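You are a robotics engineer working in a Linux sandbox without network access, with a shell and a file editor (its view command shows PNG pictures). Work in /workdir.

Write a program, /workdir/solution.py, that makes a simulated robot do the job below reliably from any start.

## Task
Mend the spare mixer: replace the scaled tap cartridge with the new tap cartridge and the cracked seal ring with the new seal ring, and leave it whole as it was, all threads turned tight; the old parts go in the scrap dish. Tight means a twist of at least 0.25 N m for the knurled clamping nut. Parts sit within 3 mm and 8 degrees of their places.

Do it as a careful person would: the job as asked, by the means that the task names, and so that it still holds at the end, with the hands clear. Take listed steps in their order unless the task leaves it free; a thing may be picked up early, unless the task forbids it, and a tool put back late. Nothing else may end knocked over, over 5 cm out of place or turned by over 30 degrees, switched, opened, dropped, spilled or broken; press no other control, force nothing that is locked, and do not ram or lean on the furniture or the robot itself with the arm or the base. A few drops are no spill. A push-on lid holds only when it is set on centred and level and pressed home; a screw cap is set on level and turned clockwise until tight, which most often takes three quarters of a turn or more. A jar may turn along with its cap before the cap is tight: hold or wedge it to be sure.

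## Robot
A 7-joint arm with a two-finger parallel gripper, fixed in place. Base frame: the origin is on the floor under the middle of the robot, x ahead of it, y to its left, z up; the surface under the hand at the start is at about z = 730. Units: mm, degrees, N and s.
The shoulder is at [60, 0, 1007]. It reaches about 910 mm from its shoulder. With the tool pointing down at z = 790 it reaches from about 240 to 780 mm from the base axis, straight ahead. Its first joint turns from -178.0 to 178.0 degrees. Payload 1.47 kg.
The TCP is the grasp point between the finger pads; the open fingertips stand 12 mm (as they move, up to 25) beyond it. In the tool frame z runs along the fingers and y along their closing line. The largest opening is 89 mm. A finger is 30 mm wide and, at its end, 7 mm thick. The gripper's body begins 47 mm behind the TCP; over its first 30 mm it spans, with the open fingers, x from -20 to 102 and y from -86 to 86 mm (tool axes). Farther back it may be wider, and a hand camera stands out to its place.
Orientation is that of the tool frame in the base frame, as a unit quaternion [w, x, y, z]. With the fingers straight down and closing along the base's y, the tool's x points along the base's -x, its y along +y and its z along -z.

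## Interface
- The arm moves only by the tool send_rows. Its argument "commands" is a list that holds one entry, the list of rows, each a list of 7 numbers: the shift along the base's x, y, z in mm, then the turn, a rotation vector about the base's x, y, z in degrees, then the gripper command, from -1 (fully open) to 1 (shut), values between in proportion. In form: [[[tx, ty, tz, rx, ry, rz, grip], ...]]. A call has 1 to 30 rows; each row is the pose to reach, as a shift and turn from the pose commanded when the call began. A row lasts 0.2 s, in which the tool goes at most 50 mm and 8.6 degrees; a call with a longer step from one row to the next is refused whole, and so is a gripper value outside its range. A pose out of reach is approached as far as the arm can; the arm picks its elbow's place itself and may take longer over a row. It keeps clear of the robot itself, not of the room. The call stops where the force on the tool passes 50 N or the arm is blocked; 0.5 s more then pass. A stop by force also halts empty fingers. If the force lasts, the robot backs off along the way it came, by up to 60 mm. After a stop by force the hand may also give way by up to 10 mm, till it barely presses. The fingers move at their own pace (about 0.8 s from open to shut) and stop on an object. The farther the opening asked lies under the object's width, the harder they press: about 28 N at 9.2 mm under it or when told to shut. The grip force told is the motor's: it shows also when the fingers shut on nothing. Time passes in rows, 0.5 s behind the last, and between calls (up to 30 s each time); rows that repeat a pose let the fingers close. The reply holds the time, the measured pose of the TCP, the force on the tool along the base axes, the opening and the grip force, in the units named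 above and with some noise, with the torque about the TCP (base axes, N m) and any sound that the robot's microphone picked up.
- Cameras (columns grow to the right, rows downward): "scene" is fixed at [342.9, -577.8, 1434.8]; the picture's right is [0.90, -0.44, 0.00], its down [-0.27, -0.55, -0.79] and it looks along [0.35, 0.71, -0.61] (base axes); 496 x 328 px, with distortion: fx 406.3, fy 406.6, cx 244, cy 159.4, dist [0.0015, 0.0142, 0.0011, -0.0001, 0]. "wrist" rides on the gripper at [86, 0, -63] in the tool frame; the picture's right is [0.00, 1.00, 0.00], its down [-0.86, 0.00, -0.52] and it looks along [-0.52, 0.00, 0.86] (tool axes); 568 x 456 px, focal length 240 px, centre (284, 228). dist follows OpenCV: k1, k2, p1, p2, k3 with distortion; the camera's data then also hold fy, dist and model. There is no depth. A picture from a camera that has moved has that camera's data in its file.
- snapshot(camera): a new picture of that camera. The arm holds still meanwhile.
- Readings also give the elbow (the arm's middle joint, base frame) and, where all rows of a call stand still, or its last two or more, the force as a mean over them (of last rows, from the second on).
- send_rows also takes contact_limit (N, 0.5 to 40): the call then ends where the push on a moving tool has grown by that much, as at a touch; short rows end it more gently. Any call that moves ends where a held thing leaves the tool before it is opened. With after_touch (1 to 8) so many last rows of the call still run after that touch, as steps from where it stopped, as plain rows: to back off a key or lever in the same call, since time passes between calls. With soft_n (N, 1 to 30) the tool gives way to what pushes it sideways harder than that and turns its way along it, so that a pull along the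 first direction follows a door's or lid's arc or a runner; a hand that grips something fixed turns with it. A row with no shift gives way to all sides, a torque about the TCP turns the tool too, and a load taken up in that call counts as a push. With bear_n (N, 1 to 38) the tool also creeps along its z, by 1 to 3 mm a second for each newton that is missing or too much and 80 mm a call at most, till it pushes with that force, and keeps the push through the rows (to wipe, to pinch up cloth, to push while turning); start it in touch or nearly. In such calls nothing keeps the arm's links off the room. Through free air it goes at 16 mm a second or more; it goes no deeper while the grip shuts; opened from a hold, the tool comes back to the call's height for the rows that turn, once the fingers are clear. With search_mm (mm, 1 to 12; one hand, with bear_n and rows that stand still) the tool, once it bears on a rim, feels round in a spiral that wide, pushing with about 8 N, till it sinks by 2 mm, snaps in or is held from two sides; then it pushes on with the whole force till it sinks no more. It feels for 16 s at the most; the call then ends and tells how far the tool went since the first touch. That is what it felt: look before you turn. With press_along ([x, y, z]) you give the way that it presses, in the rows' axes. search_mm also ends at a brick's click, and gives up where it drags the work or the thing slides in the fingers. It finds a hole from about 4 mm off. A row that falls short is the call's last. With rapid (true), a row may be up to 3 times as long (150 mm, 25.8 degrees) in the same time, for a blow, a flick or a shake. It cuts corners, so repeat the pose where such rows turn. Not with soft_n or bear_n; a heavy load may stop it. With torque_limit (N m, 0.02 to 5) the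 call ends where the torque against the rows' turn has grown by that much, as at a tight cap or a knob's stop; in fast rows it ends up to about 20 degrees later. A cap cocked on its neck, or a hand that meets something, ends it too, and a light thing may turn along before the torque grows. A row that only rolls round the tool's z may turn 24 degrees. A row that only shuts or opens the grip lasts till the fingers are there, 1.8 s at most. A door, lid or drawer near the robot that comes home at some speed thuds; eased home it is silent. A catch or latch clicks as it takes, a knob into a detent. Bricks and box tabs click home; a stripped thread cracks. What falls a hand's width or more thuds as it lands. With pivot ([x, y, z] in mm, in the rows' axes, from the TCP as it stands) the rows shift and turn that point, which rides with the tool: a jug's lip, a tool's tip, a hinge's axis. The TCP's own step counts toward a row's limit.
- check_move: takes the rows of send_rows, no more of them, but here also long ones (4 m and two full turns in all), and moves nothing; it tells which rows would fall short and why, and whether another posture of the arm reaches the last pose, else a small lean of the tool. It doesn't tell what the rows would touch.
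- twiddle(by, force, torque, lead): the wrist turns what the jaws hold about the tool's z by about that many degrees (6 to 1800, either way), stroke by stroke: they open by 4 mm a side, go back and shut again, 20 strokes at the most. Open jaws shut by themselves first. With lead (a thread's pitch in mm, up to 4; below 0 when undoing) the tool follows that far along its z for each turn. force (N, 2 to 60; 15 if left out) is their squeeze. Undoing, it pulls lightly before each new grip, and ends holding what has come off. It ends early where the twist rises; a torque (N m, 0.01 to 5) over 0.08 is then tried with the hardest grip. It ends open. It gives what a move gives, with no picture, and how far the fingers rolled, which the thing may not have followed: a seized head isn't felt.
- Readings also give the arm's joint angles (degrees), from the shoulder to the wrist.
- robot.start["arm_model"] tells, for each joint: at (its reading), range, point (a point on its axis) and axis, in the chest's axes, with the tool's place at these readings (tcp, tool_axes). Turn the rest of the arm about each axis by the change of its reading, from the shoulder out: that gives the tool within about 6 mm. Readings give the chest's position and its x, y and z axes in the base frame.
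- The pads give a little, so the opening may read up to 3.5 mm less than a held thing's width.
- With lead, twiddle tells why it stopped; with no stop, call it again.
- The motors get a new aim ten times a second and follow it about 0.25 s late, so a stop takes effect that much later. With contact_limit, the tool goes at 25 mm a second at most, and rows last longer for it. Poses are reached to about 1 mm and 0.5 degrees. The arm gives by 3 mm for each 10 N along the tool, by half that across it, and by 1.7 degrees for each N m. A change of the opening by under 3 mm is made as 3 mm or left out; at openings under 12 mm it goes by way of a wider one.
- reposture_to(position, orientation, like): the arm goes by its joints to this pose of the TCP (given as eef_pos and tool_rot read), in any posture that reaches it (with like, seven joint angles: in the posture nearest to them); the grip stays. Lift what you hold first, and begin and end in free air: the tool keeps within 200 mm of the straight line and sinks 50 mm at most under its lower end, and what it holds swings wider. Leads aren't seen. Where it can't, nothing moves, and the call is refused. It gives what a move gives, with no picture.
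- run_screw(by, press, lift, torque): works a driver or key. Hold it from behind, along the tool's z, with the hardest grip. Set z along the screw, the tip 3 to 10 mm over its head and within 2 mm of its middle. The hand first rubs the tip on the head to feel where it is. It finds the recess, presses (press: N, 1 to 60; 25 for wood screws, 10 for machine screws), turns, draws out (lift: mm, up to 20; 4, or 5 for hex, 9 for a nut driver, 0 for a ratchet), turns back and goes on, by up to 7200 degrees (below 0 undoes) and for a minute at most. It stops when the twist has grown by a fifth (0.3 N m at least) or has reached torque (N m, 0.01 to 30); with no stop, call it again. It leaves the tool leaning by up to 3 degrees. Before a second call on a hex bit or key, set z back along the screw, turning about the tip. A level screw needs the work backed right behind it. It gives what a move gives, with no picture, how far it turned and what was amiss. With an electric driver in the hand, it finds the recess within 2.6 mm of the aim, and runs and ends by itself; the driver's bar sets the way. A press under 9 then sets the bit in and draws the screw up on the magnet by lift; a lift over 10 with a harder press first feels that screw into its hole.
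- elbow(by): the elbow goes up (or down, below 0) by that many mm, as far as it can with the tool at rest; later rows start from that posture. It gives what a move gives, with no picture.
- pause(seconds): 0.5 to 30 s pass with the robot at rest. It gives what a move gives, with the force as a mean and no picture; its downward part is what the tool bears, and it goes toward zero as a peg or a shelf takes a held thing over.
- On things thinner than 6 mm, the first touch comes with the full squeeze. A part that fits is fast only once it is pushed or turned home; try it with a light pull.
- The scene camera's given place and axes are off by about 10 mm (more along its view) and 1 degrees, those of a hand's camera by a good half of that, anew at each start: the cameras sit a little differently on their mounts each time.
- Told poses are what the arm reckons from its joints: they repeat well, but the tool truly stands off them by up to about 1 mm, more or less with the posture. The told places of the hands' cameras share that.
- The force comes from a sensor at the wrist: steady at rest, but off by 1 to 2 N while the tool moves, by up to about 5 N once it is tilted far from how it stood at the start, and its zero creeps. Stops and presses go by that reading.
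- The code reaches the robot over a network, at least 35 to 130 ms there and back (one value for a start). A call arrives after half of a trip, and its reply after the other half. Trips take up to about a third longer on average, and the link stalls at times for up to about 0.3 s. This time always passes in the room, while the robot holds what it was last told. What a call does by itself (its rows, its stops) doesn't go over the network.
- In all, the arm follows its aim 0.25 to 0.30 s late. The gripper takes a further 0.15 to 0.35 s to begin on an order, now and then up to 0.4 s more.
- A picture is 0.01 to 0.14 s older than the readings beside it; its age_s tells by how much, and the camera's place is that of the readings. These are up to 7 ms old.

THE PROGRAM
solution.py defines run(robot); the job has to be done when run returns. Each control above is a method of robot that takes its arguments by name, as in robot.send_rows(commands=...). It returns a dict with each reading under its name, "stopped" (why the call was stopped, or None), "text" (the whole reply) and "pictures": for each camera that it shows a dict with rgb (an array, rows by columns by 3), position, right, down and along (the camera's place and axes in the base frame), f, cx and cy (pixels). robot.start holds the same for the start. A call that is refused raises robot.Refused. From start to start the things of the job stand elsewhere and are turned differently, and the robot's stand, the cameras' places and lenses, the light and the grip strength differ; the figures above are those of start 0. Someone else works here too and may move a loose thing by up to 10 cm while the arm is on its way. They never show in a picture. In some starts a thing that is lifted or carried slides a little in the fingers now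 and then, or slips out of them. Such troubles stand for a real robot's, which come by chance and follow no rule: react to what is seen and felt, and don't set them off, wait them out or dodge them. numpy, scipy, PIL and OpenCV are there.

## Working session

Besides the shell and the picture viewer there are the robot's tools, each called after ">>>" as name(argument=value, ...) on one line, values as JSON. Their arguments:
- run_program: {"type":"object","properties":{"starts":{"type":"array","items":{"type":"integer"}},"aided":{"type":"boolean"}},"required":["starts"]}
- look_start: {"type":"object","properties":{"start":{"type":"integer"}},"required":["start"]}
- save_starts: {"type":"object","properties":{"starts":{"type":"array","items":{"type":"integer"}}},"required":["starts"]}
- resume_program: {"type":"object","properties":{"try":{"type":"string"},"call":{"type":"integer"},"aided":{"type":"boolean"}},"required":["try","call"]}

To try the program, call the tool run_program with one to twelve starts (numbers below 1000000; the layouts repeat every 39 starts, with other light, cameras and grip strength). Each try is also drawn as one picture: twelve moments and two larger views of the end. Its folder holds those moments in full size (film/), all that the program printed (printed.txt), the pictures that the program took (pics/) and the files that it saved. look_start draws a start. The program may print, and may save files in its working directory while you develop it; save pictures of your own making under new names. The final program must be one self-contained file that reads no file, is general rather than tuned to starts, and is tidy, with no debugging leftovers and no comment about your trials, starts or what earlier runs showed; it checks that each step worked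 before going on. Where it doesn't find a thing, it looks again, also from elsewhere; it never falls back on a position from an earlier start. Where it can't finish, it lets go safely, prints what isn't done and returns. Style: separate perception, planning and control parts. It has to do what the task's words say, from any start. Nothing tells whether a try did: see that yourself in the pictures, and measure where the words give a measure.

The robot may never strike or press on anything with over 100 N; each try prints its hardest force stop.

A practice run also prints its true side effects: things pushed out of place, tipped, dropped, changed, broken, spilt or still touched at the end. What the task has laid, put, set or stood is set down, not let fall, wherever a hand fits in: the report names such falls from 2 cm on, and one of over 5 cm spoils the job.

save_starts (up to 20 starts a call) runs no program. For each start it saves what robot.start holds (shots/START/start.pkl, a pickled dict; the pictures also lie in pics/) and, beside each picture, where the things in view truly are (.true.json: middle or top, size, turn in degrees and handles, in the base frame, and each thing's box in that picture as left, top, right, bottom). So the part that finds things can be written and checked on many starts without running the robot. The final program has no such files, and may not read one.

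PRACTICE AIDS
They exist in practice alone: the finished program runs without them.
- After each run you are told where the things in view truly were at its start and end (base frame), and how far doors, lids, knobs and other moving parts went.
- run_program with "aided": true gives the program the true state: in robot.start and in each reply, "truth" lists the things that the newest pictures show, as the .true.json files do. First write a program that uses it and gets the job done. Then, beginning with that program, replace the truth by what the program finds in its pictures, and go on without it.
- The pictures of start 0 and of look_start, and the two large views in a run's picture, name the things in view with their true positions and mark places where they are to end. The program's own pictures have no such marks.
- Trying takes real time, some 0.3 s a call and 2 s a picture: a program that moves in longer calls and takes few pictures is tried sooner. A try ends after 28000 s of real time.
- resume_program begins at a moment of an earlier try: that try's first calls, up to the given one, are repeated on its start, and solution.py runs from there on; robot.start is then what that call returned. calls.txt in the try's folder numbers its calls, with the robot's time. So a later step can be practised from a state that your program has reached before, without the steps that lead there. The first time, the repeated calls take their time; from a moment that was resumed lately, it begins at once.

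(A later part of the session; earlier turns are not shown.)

```bash
cd /workdir; cat dev/show.py; cat dev/lib.py; sed -n 1,175p src/3_perception.py
```

```text
# show.py cols k run:call[,call..][:half] ...   overlay of the beliefs held at the next picture
exec(open('/workdir/dev/lib.py').read())
cols,k=int(sys.argv[1]),float(sys.argv[2]); ims=[]
for a in sys.argv[3:]:
    run,calls,*h=a.split(':'); L=Log(run)
    for c in map(int,calls.split(',')):
        w=L.world(c); v=L.view(c,w)
        items=[] if os.environ.get('BARE') else w.around()+[(t.shape,v.tool@hh) for t,hh in v.load]
        if h: ims.append(draw(v,items,apply(v.tool,(0,0,float(h[1]) if len(h)>1 else 40)),int(h[0]),k))
        else: ims.append(draw(v,items,None,0,k))
sheet(ims,cols)
import glob,pickle,os,sys,json,time
import numpy as np,cv2
np.set_printoptions(precision=2,suppress=True,linewidth=200,legacy="1.25")
for _f in sorted(glob.glob('/workdir/src/[0-7]_*.py')): exec(compile(open(_f).read(),_f,'exec'))
class Log:
    def __init__(s,run):
        s.dir=f'/workdir/runs/{run}' if '_start' in run else glob.glob(f'/workdir/runs/{run}*')[0]; L=pickle.load(open(s.dir+'/log.pkl','rb'))
        P=sorted(glob.glob(s.dir+'/pics/*_wrist.png'),key=lambda p:int(os.path.basename(p).split('_')[0]))
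        s.E={}; P=P[-len(L):] if os.path.exists(s.dir+'/trace.txt') and len(P)>len(L)+1 else P
        for e,p in zip(L,P): e['png']=p; s.E[e['call']]=e
        s.final=L[-1]['mount']
    def world(s,c):
        w=World(); e=s.E[c];
        for t in w.things: t.pose=e['poses'][t.name]
        return w
    def view(s,c,w=None,mount=None):
        e=s.E[c]; d=json.load(open(e['png'][:-3]+'json')); d['rgb']=cv2.imread(e['png'])[:,:,::-1]
        cam=Camera.__new__(Camera); cam.mount=s.final if mount is None else mount; cam.table_colour=e['table']
        w=w or s.world(c); by={t.name:t for t in w.things}
        v=cam.view(d,e['tool'],e['opening'],[(by[n],h) for n,h in e['load']]); v.rgb=d['rgb']; v.name=f"{os.path.basename(s.dir)}:{c}"; v.tool=e['tool']; v.truth=e['truth']; v.index=c
        v.load=[(by[n],h) for n,h in e['load']]
        return v
def bright(rgb):
    im=rgb.astype(np.float32); im=im/np.percentile(im,97)
    return np.clip(im**0.7*235,0,255).astype(np.uint8)[:,:,::-1]
def draw(v,items,centre=None,half=80,k=3,others=()):
    if centre is None: x0=y0=0; size=(int(568*k),int(456*k))
    else: x0,y0=np.round(v.project(np.array(centre,float))).astype(int)-half; size=(int(2*half*k),)*2
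    im=cv2.warpAffine(bright(v.rgb),np.array([[k,0,-x0*k],[0,k,-y0*k]],float),size,flags=cv2.INTER_CUBIC)
    for i,(sh,po) in enumerate(items):
        P,N=v.outline(sh,po,[it for j,it in enumerate(items) if j!=i]+list(others),4)
        for u in v.project(apply(po,P)):
            cv2.circle(im,tuple(np.round((u-[x0,y0])*k*16).astype(int)),int(8+2*k),(0,255,0),-1,cv2.LINE_AA,4)
    cv2.putText(im,v.name,(4,14),0,0.45,(0,255,255),1)
    return im
def sheet(ims,cols,out='/workdir/tmp/m.png'):
    ims=list(ims); h=max(i.shape[0] for i in ims); w=max(i.shape[1] for i in ims)
    ims=[cv2.copyMakeBorder(i,0,h-i.shape[0],0,w-i.shape[1],0) for i in ims]
    while len(ims)%cols: ims.append(ims[0]*0)
    cv2.imwrite(out,np.vstack([np.hstack(ims[r:r+cols]) for r in range(0,len(ims),cols)]))
NAMES = {"handle": "tap handle", "dome cover": "dome cover", "clamping nut": "knurled clamping nut", "cracked ring": "cracked seal ring",
         "new ring": "new seal ring", "scaled cartridge": "scaled tap cartridge", "new cartridge": "new tap cartridge", "scrap dish": "scrap dish"}
def true_pose(t,truth):
    r=truth.get(NAMES.get(t.name))
    if not r or r.get('tilt',0)>2: return None
    if t.name=='scrap dish':
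        c=r.get('top',r.get('centre')); return upright(c[0],c[1],730,r['yaw'])
    return shift(np.array(r['centre'],float))@turn(0,0,r['yaw'])@shift(-t.centre)
def layout(s):
    l=pickle.load(open('/workdir/dev/layouts.pkl','rb'))[s]; w=World(); w.assembled_at(l['mixer'])

    for n in ('card','dish','new_cartridge','new_ring'): getattr(w,n).pose=l[n]
    y=apply(inverse(w.mixer.pose),w.card.pose[:3,3])[1]
    if y<140: w.card.pose=shift(w.mixer.pose[:3,1]*min(140-y,40))@w.card.pose
    return w
def closeups(run,name,lo,hi,n=6,mm=55,px=200,model=None):
    """the nearest views of a thing by its true place"""
    L=Log(run); c=[]
    for k,e in L.E.items():
        t=e['truth'].get(NAMES[name])
        if t and lo<=k<=hi:
            C=np.array(t['centre'],float); loc=apply(inverse(e['tool']@L.final),C)
            if loc[2]>0 and (np.abs(loc[:2])<loc[2]*np.array((0.9,0.7))).all(): c.append((np.linalg.norm(loc),k,C,round(heading((e['tool']@L.final)[:3,3]-C)/35)))
    out=[];seen=set()
    for d,k,C,b in sorted(c,key=lambda x:x[0]):
        if b in seen or len(out)>=n: continue
        seen.add(b); v=L.view(k); h=int(mm/v.pixel_size(C)); out.append(draw(v,model(v,C) if model else [],C,h,px/h))
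    return out


# =====================================================================================
# Perception
# =====================================================================================

ON_TABLE = (4, 4, 0, 0, 0, 5)
ON_AXIS = (0.7, 0.7, 3, 0.5, 0.5, 4)
ANYHOW = (2, 2, 2, 4, 4, 4)
IN_HAND = (1, 0.2, 1, 0.2, 3, 2)
HINT, LIKELY, SURE, CONVINCING, PLAIN = 0.14, 0.2, 0.25, 0.33, 0.4
FAINTNESS = {"chrome": 1.35, "mottled": 1.35}

Sighting = namedtuple("Sighting", "pose score")


def ramp(values, low, high):
    return ((values - low) / (high - low)).clip(0, 1)


def slopes_of(image):
    smooth = cv2.GaussianBlur(image, (0, 0), 0.8)
    return [np.atleast_3d(cv2.Sobel(smooth, cv2.CV_32F, *order, scale=0.125))
            for order in ((1, 0), (0, 1))]


def bearing_of(across, down, faint):
    """The edges' direction as a doubled angle, of length one where they are far from faint."""
    peak = cv2.dilate((across ** 2 + down ** 2).sum(axis=2), np.ones((3, 3), np.uint8))
    double = np.dstack([(across ** 2 - down ** 2).sum(axis=2), 2 * (across * down).sum(axis=2)])
    return double / (peak + faint ** 2)[..., None]


def read_at(image, pixels):
    """The picture's values at an array of pixels, interpolated."""
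    flat = pixels.reshape(-1, 2)
    padded = np.zeros(((len(flat) // 1024 + 1) * 1024, 2), np.float32)
    padded[:len(flat)] = flat
    values = cv2.remap(image, padded.reshape(-1, 1024, 2), None, cv2.INTER_LINEAR)
    return values.reshape(len(padded), -1)[:len(flat)].reshape(pixels.shape[:-1] + image.shape[2:])


class View:
    """A picture with its camera's pose, prepared for finding edges and colours."""

    def __init__(self, picture, camera, hand, table_colour):
        """The hand lists the shapes, with their poses, that come along with the camera."""
        self.camera, self.hand = camera, hand
        self.focal, self.centre = picture["f"], np.array([picture["cx"], picture["cy"]])
        rgb = np.asarray(picture["rgb"]).astype(np.float32)
        self.size = np.array(rgb.shape[1::-1])
        scaled = rgb / np.float32(table_colour * np.median(rgb.mean(axis=2)) / table_colour.mean())
        red, green, blue = cv2.split(scaled)
        self.slopes = slopes_of(cv2.merge([(red + green + blue) / 3, 0.9 * (blue - red),
                                           0.9 * (green - (red + blue) / 2)]))
        energy = sum(slope ** 2 for slope in self.slopes).sum(axis=2)
        self.faint = 3.0 * float(np.sqrt(np.percentile(energy, 30)))
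        red, green, blue = cv2.split(np.log(cv2.GaussianBlur(scaled, (0, 0), 0.7) + 0.07))
        self.light, self.blueness, self.redness = (red + green + blue) / 3, blue - red, red - green
        self.fields = {}

    @property
    def eye(self):
        return self.camera[:3, 3]

    def project(self, points):
        local = (points - self.eye) @ self.camera[:3, :3]
        return self.centre + self.focal * local[..., :2] / np.maximum(local[..., 2:], 1.0)

    def project_shifted(self, points, shifts):
        """The pixels of the points, once for each of the shifts."""
        local, moves = ((rows @ self.camera[:3, :3]).T.astype(np.float32) for rows in (points - self.eye, shifts))
        x, y, depth = local[:, None, :] + moves[:, :, None]
        scale = np.float32(self.focal) / np.maximum(depth, 1)
        return np.stack([x * scale + float(self.centre[0]), y * scale + float(self.centre[1])], axis=-1)

    def shows(self, points, margin=4):
        pixels = self.project(points)
        ahead = (points - self.eye) @ self.camera[:3, 2] > 20
        return ahead & ((pixels > margin) & (pixels < self.size - 1 - margin)).all(axis=-1)

    def on_plane(self, pixels, z):
        """The points at this height that the pixels show."""
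        rays = np.c_[(pixels - self.centre) / self.focal, np.ones(len(pixels))] @ self.camera[:3, :3].T
        return self.eye + rays * (z - self.eye[2]) / np.minimum(rays[:, 2:], -1e-3)

    def pixel_size(self, point):
        return np.linalg.norm(point - self.eye) / self.focal

    def paint(self, colour):
        """How much each pixel looks like this colour, from 0 to 1; shadows do not count.

        Chrome counts twice where it is grey, since half of it mirrors the table.
        """
        if colour not in self.fields:
            self.fields[colour] = self.measure(colour)
        return self.fields[colour]

    def measure(self, colour):
        if colour == "blue":
            return ramp(self.blueness, 0.3, 0.6)
        if colour == "red":
            return ramp(self.redness, 0.4, 0.75)
        if colour == "brass":
            return ramp(-self.blueness, 0.25, 0.55) * (1 - self.paint("red"))
        if colour == "grey":
            return ramp(cv2.GaussianBlur(self.blueness, (0, 0), 1.0), 0.05, 0.13)
        if colour == "chrome":
            return 2 * self.paint("grey") ** 2
        if colour == "dark":
            surround = cv2.morphologyEx(self.light, cv2.MORPH_CLOSE, np.ones((25, 25), np.uint8))
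            return ramp(surround - self.light, 0.2, 0.7) * (1 - self.paint("blue"))
        if colour == "plain":
            return np.maximum(self.paint("grey"), self.paint("dark")) * (1 - self.paint("blue"))
        return self.mottling()

    def mottling(self):
        """Limescale has about the table's colour, but it is blotchy."""
        blue, red = (cv2.GaussianBlur(part, (0, 0), 2.0) for part in (self.blueness, self.redness))
        grain = np.sqrt(cv2.cornerMinEigenVal(cv2.GaussianBlur(self.light, (0, 0), 1.2), 9).clip(0))
        beige = (1 - ramp(red, 0.2, 0.4)) * (1 - ramp(blue, 0.08, 0.18)) * ramp(self.light, -1.5, -1.2)
        return cv2.morphologyEx(beige * ramp(grain / np.percentile(grain, 30), 1.8, 3.2),
                                cv2.MORPH_OPEN, np.ones((7, 7), np.uint8))

    def spots(self, colour, z, others):
        """The points at this height that show the colour, but for those behind the others."""
        points = self.on_plane(2 * np.argwhere(self.paint(colour)[::2, ::2] > 0.5)[:, ::-1], z)
        points = points[np.hypot(points[:, 0], points[:, 1]) < 1200]
        return points[~hidden_by([*self.hand, *others], points, self.eye)]

    def outline(self, shape, pose, others, spacing=3.0):
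        """A shape's edge points in this picture (in the shape's frame) and their normals."""
        step = spacing * self.pixel_size(pose[:3, 3])
        nearby = [other for other in self.hand if other[0] is not shape]
        points, tangents = visible_edges(shape, pose, self.eye, step, [*nearby, *others])
        shown = self.shows(apply(pose, points))
        points, tangents = points[shown], tangents[shown]
        along = unit(self.project(apply(pose, points + 0.2 * tangents))
                     - self.project(apply(pose, points)))
        return points, along[:, ::-1] * (1, -1)

    def without(self, things):
        """This view without the edges of the hand and of the things, each a shape with its pose."""
        kept = np.ones(self.light.shape, np.uint8)
        for shape, pose in [*self.hand, *things]:
            points = apply(pose, self.outline(shape, pose, things)[0])
            for pixel in self.project(points).round().astype(int).tolist():
                cv2.circle(kept, pixel, int(2.5 + 1 / self.pixel_size(pose[:3, 3])), 0, -1)
        view = copy.copy(self)
        view.slopes, view.fields = [slope * kept[..., None] for slope in self.slopes], {}
        return view

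    def agreement(self, pixels, normals, blur):
        """How well the picture's edges run as the given ones do, from -1 to 1 for each pixel."""
        if blur not in self.fields:
            field = bearing_of(*self.slopes, self.faint)
            self.fields[blur] = cv2.GaussianBlur(field, (0, 0), blur).astype(np.float32)
        double = np.c_[normals[:, 0] ** 2 - normals[:, 1] ** 2, 2 * normals[:, 0] * normals[:, 1]]
        values = read_at(self.fields[blur], pixels)
        return values[..., 0] * double[:, 0] + values[..., 1] * double[:, 1]

    def nearest_edges(self, pixels, normals, reach):
        """How far along each normal the likeliest edge lies, and how sure that edge is."""
        offsets = np.arange(-reach - 0.5, reach + 0.51, 0.5)
        spots = pixels[:, None] + offsets[:, None] * normals[:, None]
        side = normals[:, None, ::-1] * (1, -1)
        slope = sum(read_at(part, spots + aside * side) * normals[:, None, axis, None]
                    for axis, part in enumerate(self.slopes) for aside in (-1.0, 0.0, 1.0))
        strength = np.linalg.norm(slope, axis=2) / 3
        before, here, after = strength[:, :-2], strength[:, 1:-1], strength[:, 2:]
        merit = np.sqrt(here) * np.exp(-0.5 * (offsets[1:-1] / reach) ** 2)
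        merit *= (here >= before) & (here > after)
        best = np.arange(len(pixels)), merit.argmax(axis=1)
        before, here, after = before[best], here[best], after[best]
        fine = 0.25 * (after - before) / np.maximum(2 * here - before - after, 1e-9)
```

```bash
cd /workdir; sed -n 175,300p src/3_perception.py; python3 dev/show.py 3 1 071_start123:188,194,202,196,198,200
```

```text
        fine = 0.25 * (after - before) / np.maximum(2 * here - before - after, 1e-9)
        sure = here ** 2 / (here ** 2 + self.faint ** 2) * (merit[best] > 0)
        return offsets[1:-1][best[1]] + fine.clip(-0.5, 0.5), sure


class Camera:
    """The hand's camera: makes views of its pictures and learns how it sits on the hand."""

    def __init__(self, picture, tool):
        """It starts from a picture in which the table lies under the hand."""
        told = shift(np.asarray(picture["position"]))
        axes = np.column_stack([picture[axis] for axis in ("right", "down", "along")])
        told[:3, :3] = Rotation.from_matrix(axes).as_matrix()
        self.mount = self.told_mount = inverse(tool) @ told
        rgb = np.asarray(picture["rgb"])
        rows, columns = rgb.shape[:2]
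        patch = rgb[rows // 4:rows // 2, columns // 3:2 * columns // 3]
        self.table_colour = np.median(cv2.blur(patch.astype(np.float32), (5, 5)), axis=(0, 1))

    def view(self, picture, tool, opening, load=()):
        hand = [(blind_shape(opening), tool),
                *((thing.shape, tool @ hold) for thing, hold in load)]
        return View(picture, tool @ self.mount, hand, self.table_colour)

    def calibrate(self, shape, guess, views):
        """Fit a fixed shape and the camera's mount at once, and give the shape's pose."""
        pose, correction = fit(shape, guess, views, (8, 8, 0, 0, 0, 4), (), guess, (8, 8, 8, 1, 1, 1))
        self.mount = self.mount @ correction
        return pose


def grid(reach, step):
    """Level shifts that cover a square."""
    steps = spread_over(-reach, reach, step)
    return np.array([(x, y, 0.0) for x in steps for y in steps])


def best_slide(view, pixels, normals, reach):
    """The shift of an outline, within so many pixels, that lays it best on the picture's edges."""
    slides = grid(reach, 1.0)[:, :2]
    score = view.agreement(pixels + slides[:, None], normals, 1.2).mean(axis=1)
    return slides[(score * (1 - 0.15 * (slides ** 2).sum(axis=1) / reach ** 2)).argmax()]


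def nudged(pose, change):
    return pose @ shift(change[:3]) @ turn(change[3:])


def fit(shape, guess, views, spread, others, frame, mount=None):
    """Lay a shape's edges on the pictures, and give its pose and a correction of the cameras.

    Spread is how far the guess may be off along and about the axes of the frame.  With such a
    spread for the mount, the views' cameras are corrected as well.
    """
    prior = 1.0 / np.maximum(np.r_[spread, np.zeros(6) if mount is None else mount], 1e-5) ** 2
    cameras = [view.camera for view in views]
    state, pose = np.zeros(12), guess
    for stage, reach in enumerate((4.0, 3.0, 2.5, 2.0, 1.5)):
        sliding = mount is not None and stage == 0
        matches = []
        for view in views:
            points, normals = view.outline(shape, pose, others)
            if len(points) >= 6:
                pixels = view.project(apply(pose, points))
                pixels += best_slide(view, pixels, normals, 16) if sliding else 0
                offsets, sure = view.nearest_edges(pixels, normals, reach)
                matches.append((view, points, normals, (pixels * normals).sum(axis=1) + offsets, sure))
        if not matches:
            break
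        for width in (30.0, 4.0, 2.0) if sliding else (0.6 * reach,) * 3:
            rows, misses, weights = (np.concatenate(part) for part in zip(
                *(linearise(nudged(frame, state[:6]), pose, *match) for match in matches)))
            weights = weights / (1 + (misses / width) ** 2) ** 2
            normal = rows.T @ (rows * weights[:, None])
            state -= np.linalg.solve(normal + np.diag(prior), rows.T @ (weights * misses) + prior * state)
            pose = nudged(frame, state[:6]) @ inverse(frame) @ guess
            if mount is not None:
                for view, camera in zip(views, cameras):
                    view.camera = nudged(camera, state[6:])
    return pose, nudged(np.eye(4), state[6:])


def linearise(frame, pose, view, points, normals, targets, sure):
    """How far the edge points miss their edges, and how that changes with shape and camera."""
    world = apply(pose, points)
    local = apply(inverse(view.camera), world)
    pull = np.c_[normals, -(normals * local[:, :2]).sum(axis=1) / local[:, 2]] * view.focal / local[:, 2:]
    framed = pull @ view.camera[:3, :3].T @ frame[:3, :3]
    rows = np.c_[framed, np.radians(np.cross(apply(inverse(frame), world), framed)),
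                 -pull, -np.radians(np.cross(local, pull))]
    return rows, (view.project(world) * normals).sum(axis=1) - targets, sure


def filling(thing, pose, views, others, shifts=np.zeros((1, 3))):
    """How much of the thing's face shows its colour, for each of the shifts."""
    total, count = np.full(len(shifts), 0.5), 1
    for view in views if len(thing.face) else ():
        points = apply(pose, thing.face)
        points = points[view.shows(points) & ~hidden_by([(thing.shape, pose), *view.hand, *others], points, view.eye)]
        total += read_at(view.paint(thing.colour), view.project_shifted(points, shifts)).sum(axis=1)
        count += len(points)
    return total / count


def likeness(thing, pose, views, others, shifts=np.zeros((1, 3)), blur=0.5, spacing=3.0):
    """How well the pictures show the thing at this pose, for each of the shifts: 1 at best."""
    total, count = np.zeros(len(shifts)), 0
    for view in views:
        points, normals = view.outline(thing.shape, pose, others, spacing)
        pixels = view.project_shifted(apply(pose, points), shifts)
        total += view.agreement(pixels, normals, blur).sum(axis=1)
        count += len(points)
    return total / (count + 50 / spacing) * ramp(filling(thing, pose, views, others, shifts), 0.1, 0.5)


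def likeliest(thing, guesses, shifts, views, others, blur=1.2, odds=lambda pose: 1.0):
    """The best few of the guesses, each slid to where it is likeliest."""
    slid = []
    for guess in guesses:
        scores = likeness(thing, guess, views, others, shifts, blur, max(4.0, thing.radius / 20))
        pose = shift(shifts[scores.argmax()]) @ guess
        slid.append(Sighting(pose, scores.max() * odds(pose)))
    return [seen.pose for seen in sorted(slid, key=lambda seen: -seen.score)[:5]]


def fitted(thing, guesses, spread, views, others, axes=np.eye(4)):
```

View /workdir/tmp/m.png

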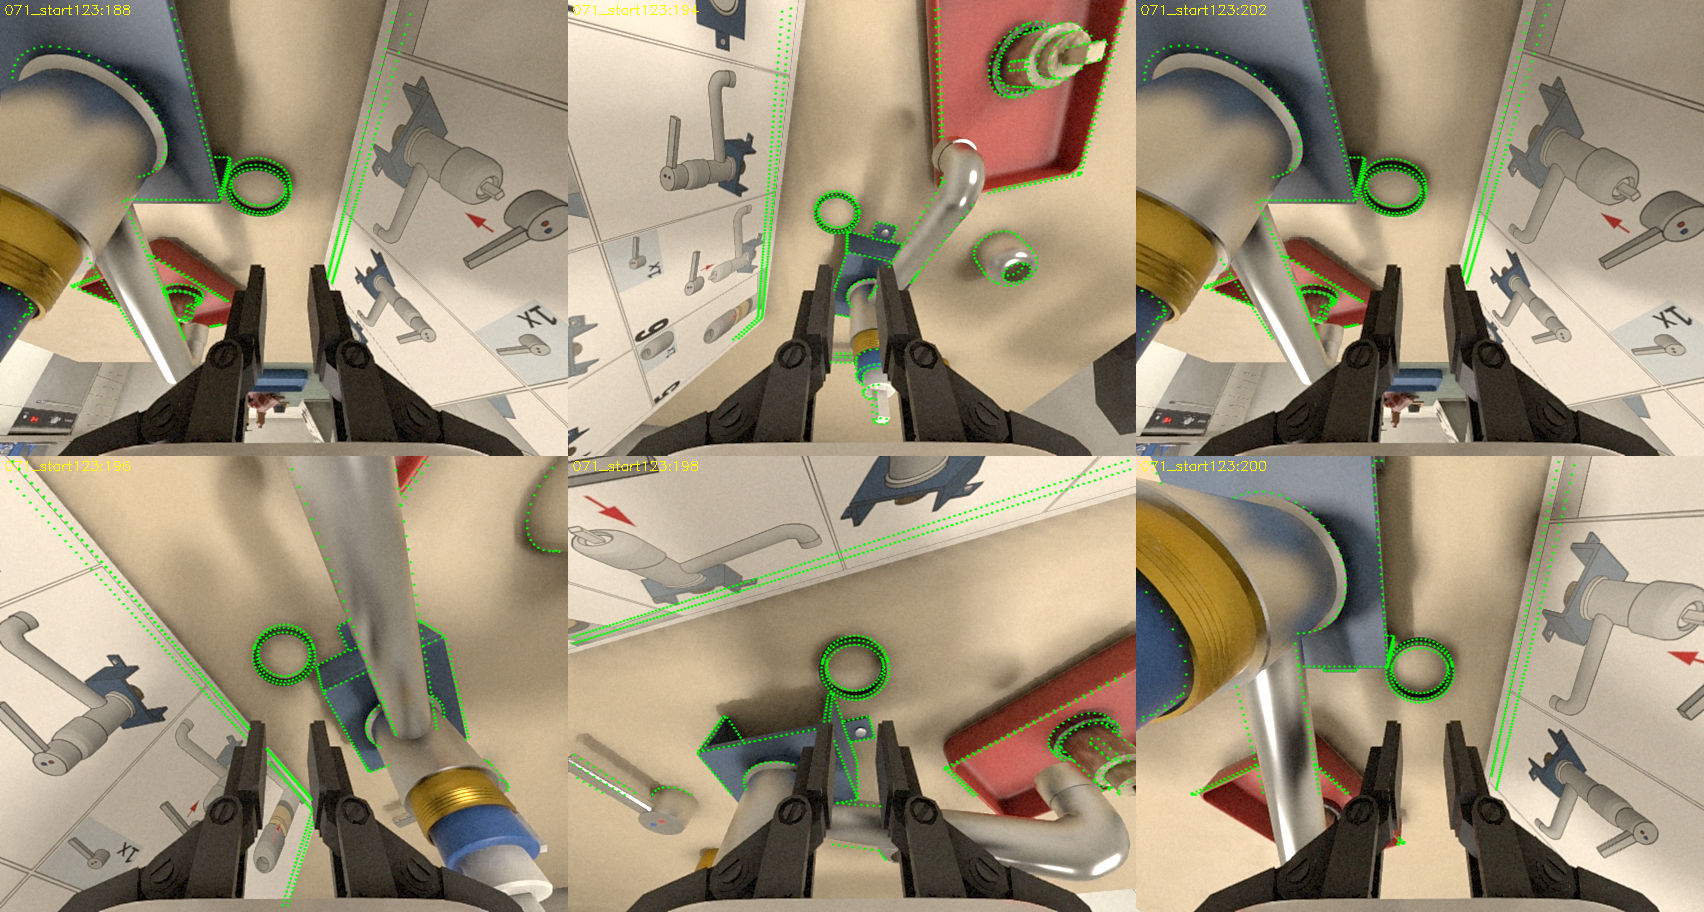

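```bash
cd /workdir; ls runs/071_start123; sed -n '189,207p' runs/071_start123/calls.txt | cut -c1-200; awk -v a=200 -v b=420 '$1>=a && $1<=b' runs/071_start123/trace.txt | grep -E "TROUBLE|send_rows|transfer|grasp|held|shov" | sed -E 's/ +/ /g' | cut -c1-170 | head -70
```

```text
calls.txt
film
film.png
log.pkl
pics
printed.txt
solution.py
trace.txt
189 471.3 s send_rows
190 474.0 s send_rows
191 475.8 s send_rows
192 481.9 s send_rows
193 483.1 s send_rows
194 483.2 s snapshot
195 485.6 s send_rows
196 485.7 s snapshot
197 489.6 s send_rows
198 489.7 s snapshot
199 495.1 s send_rows
200 495.2 s snapshot
201 498.4 s send_rows
202 498.4 s snapshot
203 500.1 s send_rows
204 502.5 s send_rows
205 504.5 s send_rows
206 510.9 s send_rows
207 512.1 s send_rows
 200 transfer None 0.1s
 200 transfer w 5.6 lean 18 roll -88 0.3s
 202 grasp new ring
 205 TROUBLE Trouble the fingers did not get hold of the new ring at [ 452.5 -598.7 782.9] w 21.7
 268 TROUBLE Trouble the new ring is nowhere to be seen at [ 636.8 -157.4 904.2] w 21.7
 281 transfer None 0.1s
 281 transfer w 5.6 lean 18 roll -88 0.3s
 284 grasp new ring
 287 TROUBLE Trouble the fingers did not get hold of the new ring at [ 452.4 -598.3 784.4] w 21.7
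 298 transfer None 0.1s
 298 transfer w 5.6 lean 18 roll -88 0.3s
 300 grasp new ring
 303 TROUBLE Trouble the fingers did not get hold of the new ring at [ 451.6 -599.5 783. ] w 21.7
 368 TROUBLE Trouble the new ring is nowhere to be seen at [ 637.2 -157.6 905. ] w 21.7
 382 transfer None 0.2s
 382 transfer w 5.6 lean 18 roll -88 0.4s
 385 grasp new ring
 388 TROUBLE Trouble the fingers did not get hold of the new ring at [ 452. -598.7 783.4] w 21.7
 397 transfer None 0.1s
 397 transfer w 5.6 lean 18 roll -88 0.3s
 399 grasp new ring
 401 * send_rows {'contact_limit': 5} [ 447.5 -604.7 761.3] F [0.7 1.3 1.2] w 21.7 j -50 -4 -89 stopped in row 9: touch
 402 TROUBLE Trouble the fingers did not get hold of the new ring at [ 452.7 -599.7 783.7] w 21.7
```

```bash
cd /workdir; cat src/4_planning.py
```

```text
# =====================================================================================
# Planning
# =====================================================================================

DOWN = np.diag([-1.0, 1.0, -1.0, 1.0])
UPPER_ARM, FOREARM, FOREARM_CRANK, WRIST_OFFSET, TOOL_LENGTH = 297.7, 351.2, 12.7, 76.0, 247.0
ROOMY = 15.0
CRUISE_HEIGHT = 80.0
RING_DEPTH, RING_DROP = 8.0, 6.0

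Posture = namedtuple("Posture", "wrist stretch bend roll")


class NoWay(Trouble):
    """No move was found that does what is wanted."""


def posture(tool):
    """How the arm stands at a tool pose with its elbow up: the wrist's place, bend and roll."""
    along = tool[:3, 2]
    flange = tool[:3, 3] - TOOL_LENGTH * along - SHOULDER_AT
    outward = forearm = level(heading(flange))
    for _ in range(6):
        aside = unit(forearm - along * (forearm @ along))
        wrist = flange - WRIST_OFFSET * aside
        stretch = float(np.linalg.norm(wrist))
        cosine = (FOREARM ** 2 + stretch ** 2 - UPPER_ARM ** 2) / (2 * FOREARM * stretch)
        slope = np.arcsin(wrist[2] / stretch) - np.arccos(min(cosine, 1.0)) - np.radians(FOREARM_CRANK)
        forearm = level(heading(wrist)) * np.cos(slope) + UP * np.sin(slope)
    bend = np.degrees(np.arccos(np.clip(forearm @ along, -1, 1))) if aside @ outward > 0 else 0.0
    return Posture(wrist + SHOULDER_AT, stretch, bend, heading((aside @ tool[:3, 0], -aside @ tool[:3, 1])))


def reachable(tool, slack=0.0):
    """Whether the arm takes this pose well inside its limits; slack 1 uses up the margins."""
    arm = posture(tool)
    return (200 < arm.stretch < 638 + 7 * slack and arm.bend > 22 - 10 * slack
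            and abs(arm.roll) < 150 + 30 * slack)


def pulled_in(tool):
    """The pose moved towards the robot as far as its reach needs."""
    for _ in range(60):
        if posture(tool).stretch < 637:
            break
        tool = shift(-5 * level(heading(tool[:3, 3] - SHOULDER_AT))) @ tool
    return tool


def lean_and_yaw(tool):
    """A tool's turn as a lean (a level rotation vector) after a yaw from pointing straight down."""
    along = tool[:3, 2]
    lean = unit(np.cross(along, UP)) * np.degrees(np.arccos(np.clip(-along[2], -1, 1)))
    return lean, heading(-(turn(-lean) @ tool)[:3, 0])


def lean_of(tool):
    return 180 - tilt_of(tool)


def line(start, end, roll=None, step=25.0, turning=8.0):
    """The poses of a straight move; given the wrist's roll, it turns the way that the wrist can."""
    (lean, yaw), (last_lean, last_yaw) = lean_and_yaw(start), lean_and_yaw(end)
    swing = wrap(heading(end[:3, 3] - SHOULDER_AT) - heading(start[:3, 3] - SHOULDER_AT))
    natural = 0.0 if roll is None else roll - posture(end).roll + swing
    twist = natural + wrap(last_yaw - yaw - natural)
    count = max(apart(start, end) / step, (abs(twist) + np.linalg.norm(last_lean - lean)) / turning, 1)
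    return [shift(start[:3, 3] + share * (end - start)[:3, 3]) @ turn(lean + share * (last_lean - lean))
            @ turn(0, 0, yaw + share * twist) @ DOWN
            for share in np.linspace(0, 1, int(np.ceil(count)) + 1)[1:]]


def hand_points(opening, load=()):
    """Points all over the hand and its load, each a thing with its pose in the hand."""
    return np.vstack([skin_of(finger_shape(opening), 8), skin_of(palm_shape(opening) + camera_shape(), 15),
                      *(apply(hold, thing.skin) for thing, hold in load)])


def clearance(tools, hand, things):
    """For each tool pose, the room between the things and the hand or the wrist."""
    points = np.vstack([apply(tool, hand) for tool in tools])
    wrists = np.array([posture(tool).wrist for tool in tools])
    return np.minimum(gaps(points, things, 25).reshape(len(tools), -1).min(axis=1),
                      gaps(wrists, things, 90) - 65)


def lowest(tool, hand):
    return float(apply(tool, hand)[:, 2].min())


def raised(tool, z):
    return pulled_in(shift(0, 0, max(z - tool[2, 3], 0)) @ tool)


def way_out(tool, hand, things):
    """The pose, near this one, from which the hand can go straight up; None if it is shut in."""
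    need = min(ROOMY, clearance([tool], hand, things)[0]) - 2
    shifts = [0 * UP, -50 * tool[:3, 2], -100 * tool[:3, 2] if lean_of(tool) > 5 else 0 * UP,
              *(3 * UP + reach * level(angle) for reach in (20, 50, 100) for angle in range(0, 360, 30))]
    best = None, min(need, 2.0)
    for vector in shifts:
        free = shift(vector) @ tool
        path = line(tool, free, step=10) + line(free, raised(free, TABLE + 260), step=15)
        room = clearance(path, hand, things).min()
        if room > best[1] and reachable(free, 1.0):
            if room >= need:
                return free
            best = free, room
    return best[0]


def route(start, roll, goal, hand, things):
    """The legs of a move that keeps clear of the things: straight if short, else up and over."""
    ends = clearance([start, goal], hand, things)
    if ends[1] < -3:
        raise NoWay("there is no room for the hand")
    direct = line(start, goal, roll, 10)
    if (np.linalg.norm((goal - start)[:2, 3]) < 30 and all(reachable(tool, 1.0) for tool in direct)
            and clearance(direct, hand, things).min() >= min(ROOMY, *ends) - 2
            and min(lowest(tool, hand) for tool in direct) > min(lowest(start, hand), lowest(goal, hand)) - 1):
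        return [line(start, goal, roll)]
    out, back = way_out(start, hand, things), way_out(goal, hand, things)
    if out is not None and back is not None:
        for z in np.arange(min(out[2, 3], back[2, 3]), TABLE + 450, 20):
            high, far = raised(out, z), raised(back, z)
            cruise = [high] + line(high, far, roll, 15)
            if (min(lowest(tool, hand) for tool in cruise) >= TABLE + CRUISE_HEIGHT
                    and all(reachable(tool, 1.0) for tool in cruise[1:])
                    and clearance(cruise, hand, things).min() >= ROOMY - 2):
                legs = [(start, out), (out, high), (high, far, roll), (far, back, None, 14), (back, goal, None, 14)]
                return [line(*leg) for leg in legs if not np.allclose(leg[0], leg[1], atol=1e-3)]
    raise NoWay("there is no free way for the hand")


def high_lookout(bearing, roll):
    """A pose close to the robot and high over the table, with the wrist at this roll."""
    return shift(380 * level(bearing) + UP * (TABLE + 370)) @ turn(0, 0, bearing - roll - 180) @ DOWN


def low_lookout(tool, hand, things):
    """The pose on the way out from this one where the hand is just above all loose things."""
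    out = way_out(tool, hand, things)
    if out is None:
        raise NoWay("there is no free way for the hand")
    return raised(out, out[2, 3] + TABLE + CRUISE_HEIGHT - lowest(out, hand))


def over_stack(tool, load, world):
    """The pose straight over this one at which the load is clear of the mixer."""
    top = max(thing.points[:, 2].max() for thing in world.stack())
    return shift(0, 0, max(0.0, top + 16 - min(lowest(tool @ hold, thing.skin) for thing, hold in load))) @ tool


def hunting_grounds(thing, world):
    """Where to look for a missing thing: places, each with a distance and bearings to look from."""
    mixer = world.mixer.pose[:3, 3]
    if thing.last_place is not None:
        for bearing in (-70, 70):
            yield np.r_[thing.last_place[:2], TABLE + 20], 250, (bearing,)
    places = mixer + grid(400, 200)
    reach = np.linalg.norm((places - SHOULDER_AT)[:, :2], axis=1)
    places = places[(reach > 300) & (reach < 760) & (world.within_area(places) > 90)]
    for place in sorted(places, key=lambda place: np.linalg.norm(place - mixer)):
        yield place, 280, (-80, 80)


def viewpoint(points, distance, mount, hand, things, cost):
    """The tool pose with the least cost from which the camera sees the points, about so far off."""
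    target, options = points.mean(axis=0), []
    others = [(thing.shape, thing.pose) for thing in things]
    for yaw in range(0, 360, 15):
        tool = turn(0, 0, yaw) @ DOWN
        tool = pulled_in(shift(target - apply(tool @ mount, (0, 0, distance))) @ tool)
        for _ in range(12):
            if clearance([tool], hand, things)[0] >= ROOMY:
                break
            tool = raised(tool, tool[2, 3] + 20)
        camera = tool @ mount
        local = apply(inverse(camera), points)
        seen = (np.abs(local[:, :2]) < local[:, 2:] * (1.05, 0.85)).all(axis=1)
        seen &= ~hidden_by([(blind_shape(89), tool), *others], points, camera[:3, 3])
        if reachable(tool):
            options.append((cost(tool, camera[:3, 3] - target) + 300 * (1 - seen.mean()), yaw, tool))
    if not options:
        raise NoWay("there is no place to look from")
    return min(options)[2]


def hand_on(grip, spin, pitch=0.0):
    """The tool's pose in the frame of a part that it holds."""
    pinch, inset = (grip.tips, 0.0) if pitch == 0 else (grip.pinch, min(grip.pinch - 2.5, 9.0))
    return (grip.frame @ turn(0, 0, spin) @ shift(0, grip.aside, pinch) @ turn(0, pitch, 0) @ DOWN
            @ shift(0, 0, inset - fingertip(grip.width)))


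def holding_of(part, grip, tool):
    """The tool's pose in the frame of a part.

    The frame of a round part that is tumbled or taken by its wall is first turned to the hand.
    """
    holding = inverse(part.pose) @ tool
    if grip.aside or part.round and tilt_of(part.pose) > 30:
        return turn(0, 0, 90 - heading(holding[:3, 1])) @ holding
    return holding


def hold_of(part, grip, tool):
    """The part's pose in the hand once the fingers have drawn it to their middle."""
    hold = inverse(holding_of(part, grip, tool))
    return shift(0, -grip.aside - apply(hold @ grip.frame, (0, 0, grip.pinch))[1], 0) @ hold


def kept_off_floor(tool, grip, floor):
    """The pose moved so that a leaning finger's lower corner stays off the floor: aside first, and then up."""
    fingers = lattice((-15, 15), (-grip.width / 2 - 7, grip.width / 2 + 7), (fingertip(grip.width),))
    lacking = max(0.0, floor + grip.floor - lowest(tool, fingers))
    aside = min(lacking / max(abs(tool[2, 0]), 0.1), lean_of(tool) / 3, 13.0)
    tool = tool @ shift(np.sign(tool[2, 0]) * aside, 0, 0)
    return shift(0, 0, max(0.0, floor + grip.floor - lowest(tool, fingers))) @ tool


def clears_floor(tool, hand, floor):
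    """Whether the hand stays off the floor, with room to spare behind the fingers."""
    return (apply(tool, hand)[:, 2] - 8 * (hand[:, 2] < -30)).min() > floor - 1


def backed_off(tool, part, opening):
    """The pose along the tool's axis at which the fingertips are clear of the part."""
    nearest = apply(inverse(tool), part.points)[:, 2].min()
    return tool @ shift(0, 0, min(0.0, nearest - fingertip(opening) - 14))


def is_handy(tool, grip):
    """Whether the hand can work like this on the table: not too flat, and with its fingers side by side."""
    return lean_of(tool) < 66 and abs(tool[2, 1]) < grip.askew


def strain(tool, room):
    """A cost for a tool pose: little room, lean, a wrist rolled far, and an arm near its limits."""
    return (2 * max(0.0, 14 - room) + 10 * max(0.0, 4 - room) + 0.4 * lean_of(tool)
            + (posture(tool).roll / 60) ** 2 + 25 * (not reachable(tool)))


def grasps(part, grip, pitches, world):
    """The tool poses that can take the part as it lies, each with its cost, best first."""
    fixed = world.on_mixer(part)
    floor = world.floor_at(part.middle)
    things = world.known(*world.stack()) if fixed else world.known(part)
    hand, closing, options = hand_points(grip.opening), hand_points(grip.width + 3), []
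    for spin, pitch in itertools.product(grip.spins, pitches):
        holding = hand_on(grip, spin, pitch)
        ideal = part.pose @ (kept_off_floor(holding, grip, 0) if is_handy(holding, grip) else holding)
        if not is_handy(ideal, grip):
            continue
        tool = kept_off_floor(ideal, grip, floor)
        entry = backed_off(tool, part, grip.opening)
        if (tool[2, 3] - ideal[2, 3] < 16 and clears_floor(tool, hand, floor)
                and reachable(tool, 0.6) and reachable(entry, 0.8)
                and (grip.aside or gaps(apply(tool, closing), [part], 1).min() > 0)):
            room = room_for(line(entry, tool, step=20) + [entry], hand, things, world)
            if room > 1.5:
                options.append((strain(tool, room) + 200 * abs(tool[2, 1]), tool))
    return sorted(options, key=lambda option: option[0])


def room_for(tools, hand, things, world):
    """The least clearance at these poses, where the dish's floor counts as a floor."""
    lift = shift(0, 0, 0 if world.within_dish(tools[0][:3, 3]) < -20 else 6)
    return clearance([lift @ tool for tool in tools], hand, things).min()


def transfer(part, goals, world):
    """The best way to take the part and bring it to one of the goals, which come with their costs.

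    Gives the grip and the tool pose that takes it, or None.
    """
    best, fitting = (np.inf, None), any(pose[2, 3] > TABLE + 80 for _, pose in goals)
    for rank, grip in enumerate(part.grips):
        options = [(cost + 15 * rank, tool, holding_of(part, grip, tool))
                   for cost, tool in grasps(part, grip, grip.fitting if fitting else grip.moving, world)]
        options = [option for option in options if goals and is_handy(goals[0][1] @ option[2], grip)]
        for cost, tool, holding in options[:60]:
            if cost < best[0]:
                extra, goal = best_goal(part, grip, holding, goals, world, best[0] - cost)
                if goal is not None:
                    best = cost + extra - 1, (grip, tool)
    return best[1]


def best_goal(part, grip, holding, goals, world, limit=np.inf):
    """Of the goals, the one that is best reached with the tool so posed in the part's frame."""
    hand, best, tried = hand_points(grip.opening), (limit, None), 0
    for cost, goal in goals:
        tool = goal @ holding
        if cost >= best[0] or tried > 40:
            break
        if (is_handy(tool, grip) and cost + strain(tool, ROOMY) < best[0] and reachable(tool, 0.3)
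                and reachable(shift(0, 0, 45) @ tool, 0.6)
                and clears_floor(tool, hand, world.floor_at(goal[:3, 3]))):
            tried += 1
            things = world.known(part, *(world.stack() if goal[2, 3] > TABLE + 80 else ()))
            room = room_for([tool, tool @ shift(0, 0, -30), shift(0, 0, 30) @ tool], hand, things, world)
            if room > 4 and cost + strain(tool, room) < best[0]:
                best = cost + strain(tool, room), goal
    return best


def free_spots(part, world, rest):
    """Poses for the part on the open table, each with its cost, best first.

    On its side, it lies so that the hand can lean over its top to stand it up.
    """
    mixer = world.mixer.pose[:3, 3]
    places = mixer + grid(400, 25)
    reach = np.linalg.norm((places - SHOULDER_AT)[:, :2], axis=1)
    things = world.known(part)
    room = np.minimum(gaps(places + 20 * UP, things, 120), gaps(places + 100 * UP, things, 120))
    costs = 0.1 * np.linalg.norm(places - mixer, axis=1) + 0.4 * (100 - room).clip(0)
    costs += 0.5 * (reach - 520).clip(0) * (tilt_of(rest) > 30)
    usable = np.flatnonzero((reach > 330) & (reach < 660) & (room > 65) & (world.within_area(places) > 180))
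    options = []
    for index in usable[np.argsort(costs[usable])][:25]:
        for yaw in range(0, 360, 30):
            pose = upright(*places[index], yaw) @ rest
            top = pose[:3, 2] * (1, 1, 0)
            if abs(top @ (places[index] - SHOULDER_AT)) < 0.4 * reach[index]:
                needed = np.vstack([apply(pose, part.skin[::5]), places[index] + 30 * UP + np.outer((80, 140), top)])
                options.append((costs[index] + 0.5 * (70 - gaps(needed, things, 70).min()), pose))
    return sorted(options, key=lambda option: option[0])


def dish_spots(part, world, rest):
    """Poses for the part in the dish, each with its cost, best first."""
    options, things = [], world.known(part, world.dish)
    for x, y, yaw in itertools.product(range(-45, 46, 15), range(-24, 25, 12), range(0, 360, 30)):
        pose = world.dish.pose @ upright(x, y, DISH_FLOOR, yaw) @ rest
        points = apply(pose, part.skin[::3])
        inside, room = world.within_dish(points).min(), gaps(points, things, 60).min()
        if inside > 6 and room > 5:
            options.append((0.4 * (40 - min(inside, 40)) + 0.3 * (60 - room), pose))
    return sorted(options, key=lambda option: option[0])


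def stroke(part, direction, length, world):
    """How shut fingers best push a part so far in a direction.

    Gives the tool's poses: to come in, behind the part, and at the end; or None.
    """
    hand, tips = hand_points(0), lattice((-15, 0, 15), (-7, 7), (fingertip(0),))
    point, ahead, things = apply(part.pose, (0, 0, part.grips[0].pinch)), level(direction), world.known(part)
    slants = [0 * UP, *(angle * level(direction + side) for angle in (25, 50) for side in range(0, 360, 45))]
    floor, options = world.floor_at(point), []
    for yaw, lean in itertools.product(SIDES, slants):
        tool = turn(lean) @ turn(0, 0, direction + yaw) @ DOWN
        tool = shift(point - apply(tool, (0, 0, fingertip(0)))) @ tool
        tool = shift(0, 0, floor + max(3.0, 0.4 * (point[2] - floor)) - lowest(tool, tips)) @ tool
        if not (reachable(tool, 1.0) and clears_floor(tool, hand, floor)):
            continue
        end = shift(length * ahead) @ tool
        while gaps(apply(tool, hand), [part], 9).min() < 6:
            if part.shape[0].distance(apply(inverse(part.pose) @ tool, hand)).min() < 0:
                end = shift(length * ahead) @ tool
            tool = shift(-2 * ahead) @ tool
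        entry = backed_off(tool, part, 0)
        tools = [tool, *line(tool, entry, step=15), *line(tool, end, step=15)]
        if room_for([tool], hand, things, world) > 1.5 and all(reachable(pose, 0.7) for pose in tools):
            room = room_for(tools, hand, things, world)
            cost = strain(tool, room) + 10 * (yaw % 180 == 0) + 2 * gaps(apply(tool, tips), [part], 50).min()
            options += [(cost, len(options), (entry, tool, end))] * int(room > 1.5)
    return min(options)[2] if options else None


def can_take(part, world):
    return any(grasps(part, grip, grip.moving, world) for grip in part.grips)


def hindrances(part, world):
    """The other loose parts, each of which alone keeps the hand from this one."""
    if can_take(part, world):
        return []
    return [other for other in world.loose() if other.grips and other is not part
            and gaps(part.points, [other], 100).min() < 100 and can_take(part, world.supposing(other, None)[1])]


def shoving(part, world, least):
    """The stroke that best brings a part out into the open, at least so long if it can be; None if there is none."""
    things, points, moves = world.known(part), part.points[::2] + 6 * UP * world.in_dish(part), []
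    for direction, length in itertools.product(range(0, 360, 15), (30, 60, 100, 150)):
        rooms = [gaps(points + way * level(direction), things, 50).min() for way in spread_over(0, length, 8)]
        end = part.middle + length * level(direction)
        if min(rooms) > min(rooms[0], 2) - 2:
            awkward = max(0.0, abs(np.linalg.norm((end - SHOULDER_AT)[:2]) - 460) - 120)
            cost = 0.1 * length + 0.3 * awkward - rooms[-1] - 0.3 * gaps(end[None] + 90 * UP, things, 100)[0]
            moves.append((max(0, least - length), cost, direction, length))
    moves = [move[2:] for move in sorted(moves)]
    freeing = (move for move in moves if move[1] >= least
               and can_take(*world.supposing(part, shift(move[1] * level(move[0])) @ part.pose)))
    strokes = (stroke(part, *move, world) for move in itertools.chain(freeing, moves))
    return next(filter(None, strokes), None)


def turned_round(pose):
    """A round part's goal in all its turns."""
    return [(0.0, pose @ turn(0, 0, yaw)) for yaw in range(0, 360, 15)]


def levelling(ring, cartridge, bottom, things, margin):
    """How to take a hanging ring from outside, level it and lower it round its cartridge.

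    Gives the cost and the tool's poses: to come in, to take it, and on the way down to the height
    of its underside at the bottom; or None if that leaves less room than the margin.
    """
    ring = ring @ turn(180, 0, 0) @ shift(0, 0, -8) if ring[2, 2] < 0 else ring
    middle, tilt, axis = apply(ring, (0, 0, 4)), tilt_of(ring), apply(cartridge, (0, -0.7, 0))
    direction = heading(ring[:3, 2]) if tilt > 10 else heading(middle - axis)
    squared = turn(unit(np.cross(UP, ring[:3, 2])) * tilt) @ turn(0, 0, direction)
    clear = max(middle[2] + 2.5, axis[2] + SHOULDER + 6) if tilt > 10 or middle[2] > axis[2] + SHOULDER else middle[2] + 3
    flat = turn(0, 0, direction)
    stations = [shift(middle) @ squared, shift(middle + 2.5 * UP) @ squared, shift(*middle[:2], clear) @ flat,
                shift(*axis[:2], clear) @ flat, shift(*axis[:2], bottom + 4) @ flat]
    hand, options = hand_points(ROUND_GRIP.opening), []
    ways = [(spin, 1) for spin in (within(15) if tilt > 10 else ALL_ROUND)]
    for spin, pitch in ways + list(itertools.product((0, 180), (0, 0.5))):
        holding = (turn(0, -pitch * tilt, 0) @ turn(0, 0, spin) @ DOWN
                   @ shift(0, 0, RING_DEPTH - fingertip(ROUND_GRIP.width)))
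        tools = [station @ holding for station in stations]
        tools.insert(0, tools[0] @ shift(0, 0, -45))
        if all(reachable(tool, 1 - margin / 6) for tool in tools):
            room = clearance(tools[:-1] + [shift(0, 0, 10) @ tools[-1]], hand, things).min()
            if room > margin:
                options.append((strain(tools[1], room) + strain(tools[-1], room) + 3 * pitch
                                + 6 * (tilt > 10 and spin % 180 > 0), len(options), tools))
    return (min(options)[0], min(options)[2]) if options else None


def unhooking_spots(cartridge, rider, world):
    """Where to stand a cartridge so that the ring that rides on it can be led down; best first."""
    options, things = [], world.known()
    for extra, spots in ((0, dish_spots(cartridge, world, cartridge.standing)[:120]),
                         (80, free_spots(cartridge, world, cartridge.standing)[:48])):
        for cost, pose in spots:
            plans = list(itertools.takewhile(bool, (
                levelling(pose @ turn(0, 0, swing) @ rider, pose, pose[2, 3] + RING_DROP, things, 6)
                for swing in (-12, 12))))
            if len(plans) == 2:
                options.append((extra + cost + max(plan[0] for plan in plans), pose))
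    return sorted(options, key=lambda option: option[0])


def hooking_spots(cartridge, world):
    """Where on a fitted cartridge's shoulder a ring can be laid by its wall; best first.

    The ring lies to one side, which leaves room for the finger that is inside it.
    """
    options, things = [], world.known(cartridge, world.new_ring)
    for side in (0, 90, 180):
        pose = cartridge.pose @ turn(0, 0, side - 90) @ shift(0, 7.3, SHOULDER)
        plan = levelling(perched(cartridge.pose, heading(pose[:3, 1])), cartridge.pose,
                         world.seat(world.new_ring)[2, 3], things, 6)
        if plan:
            options.append((plan[0], pose))
    return sorted(options, key=lambda option: option[0])
```

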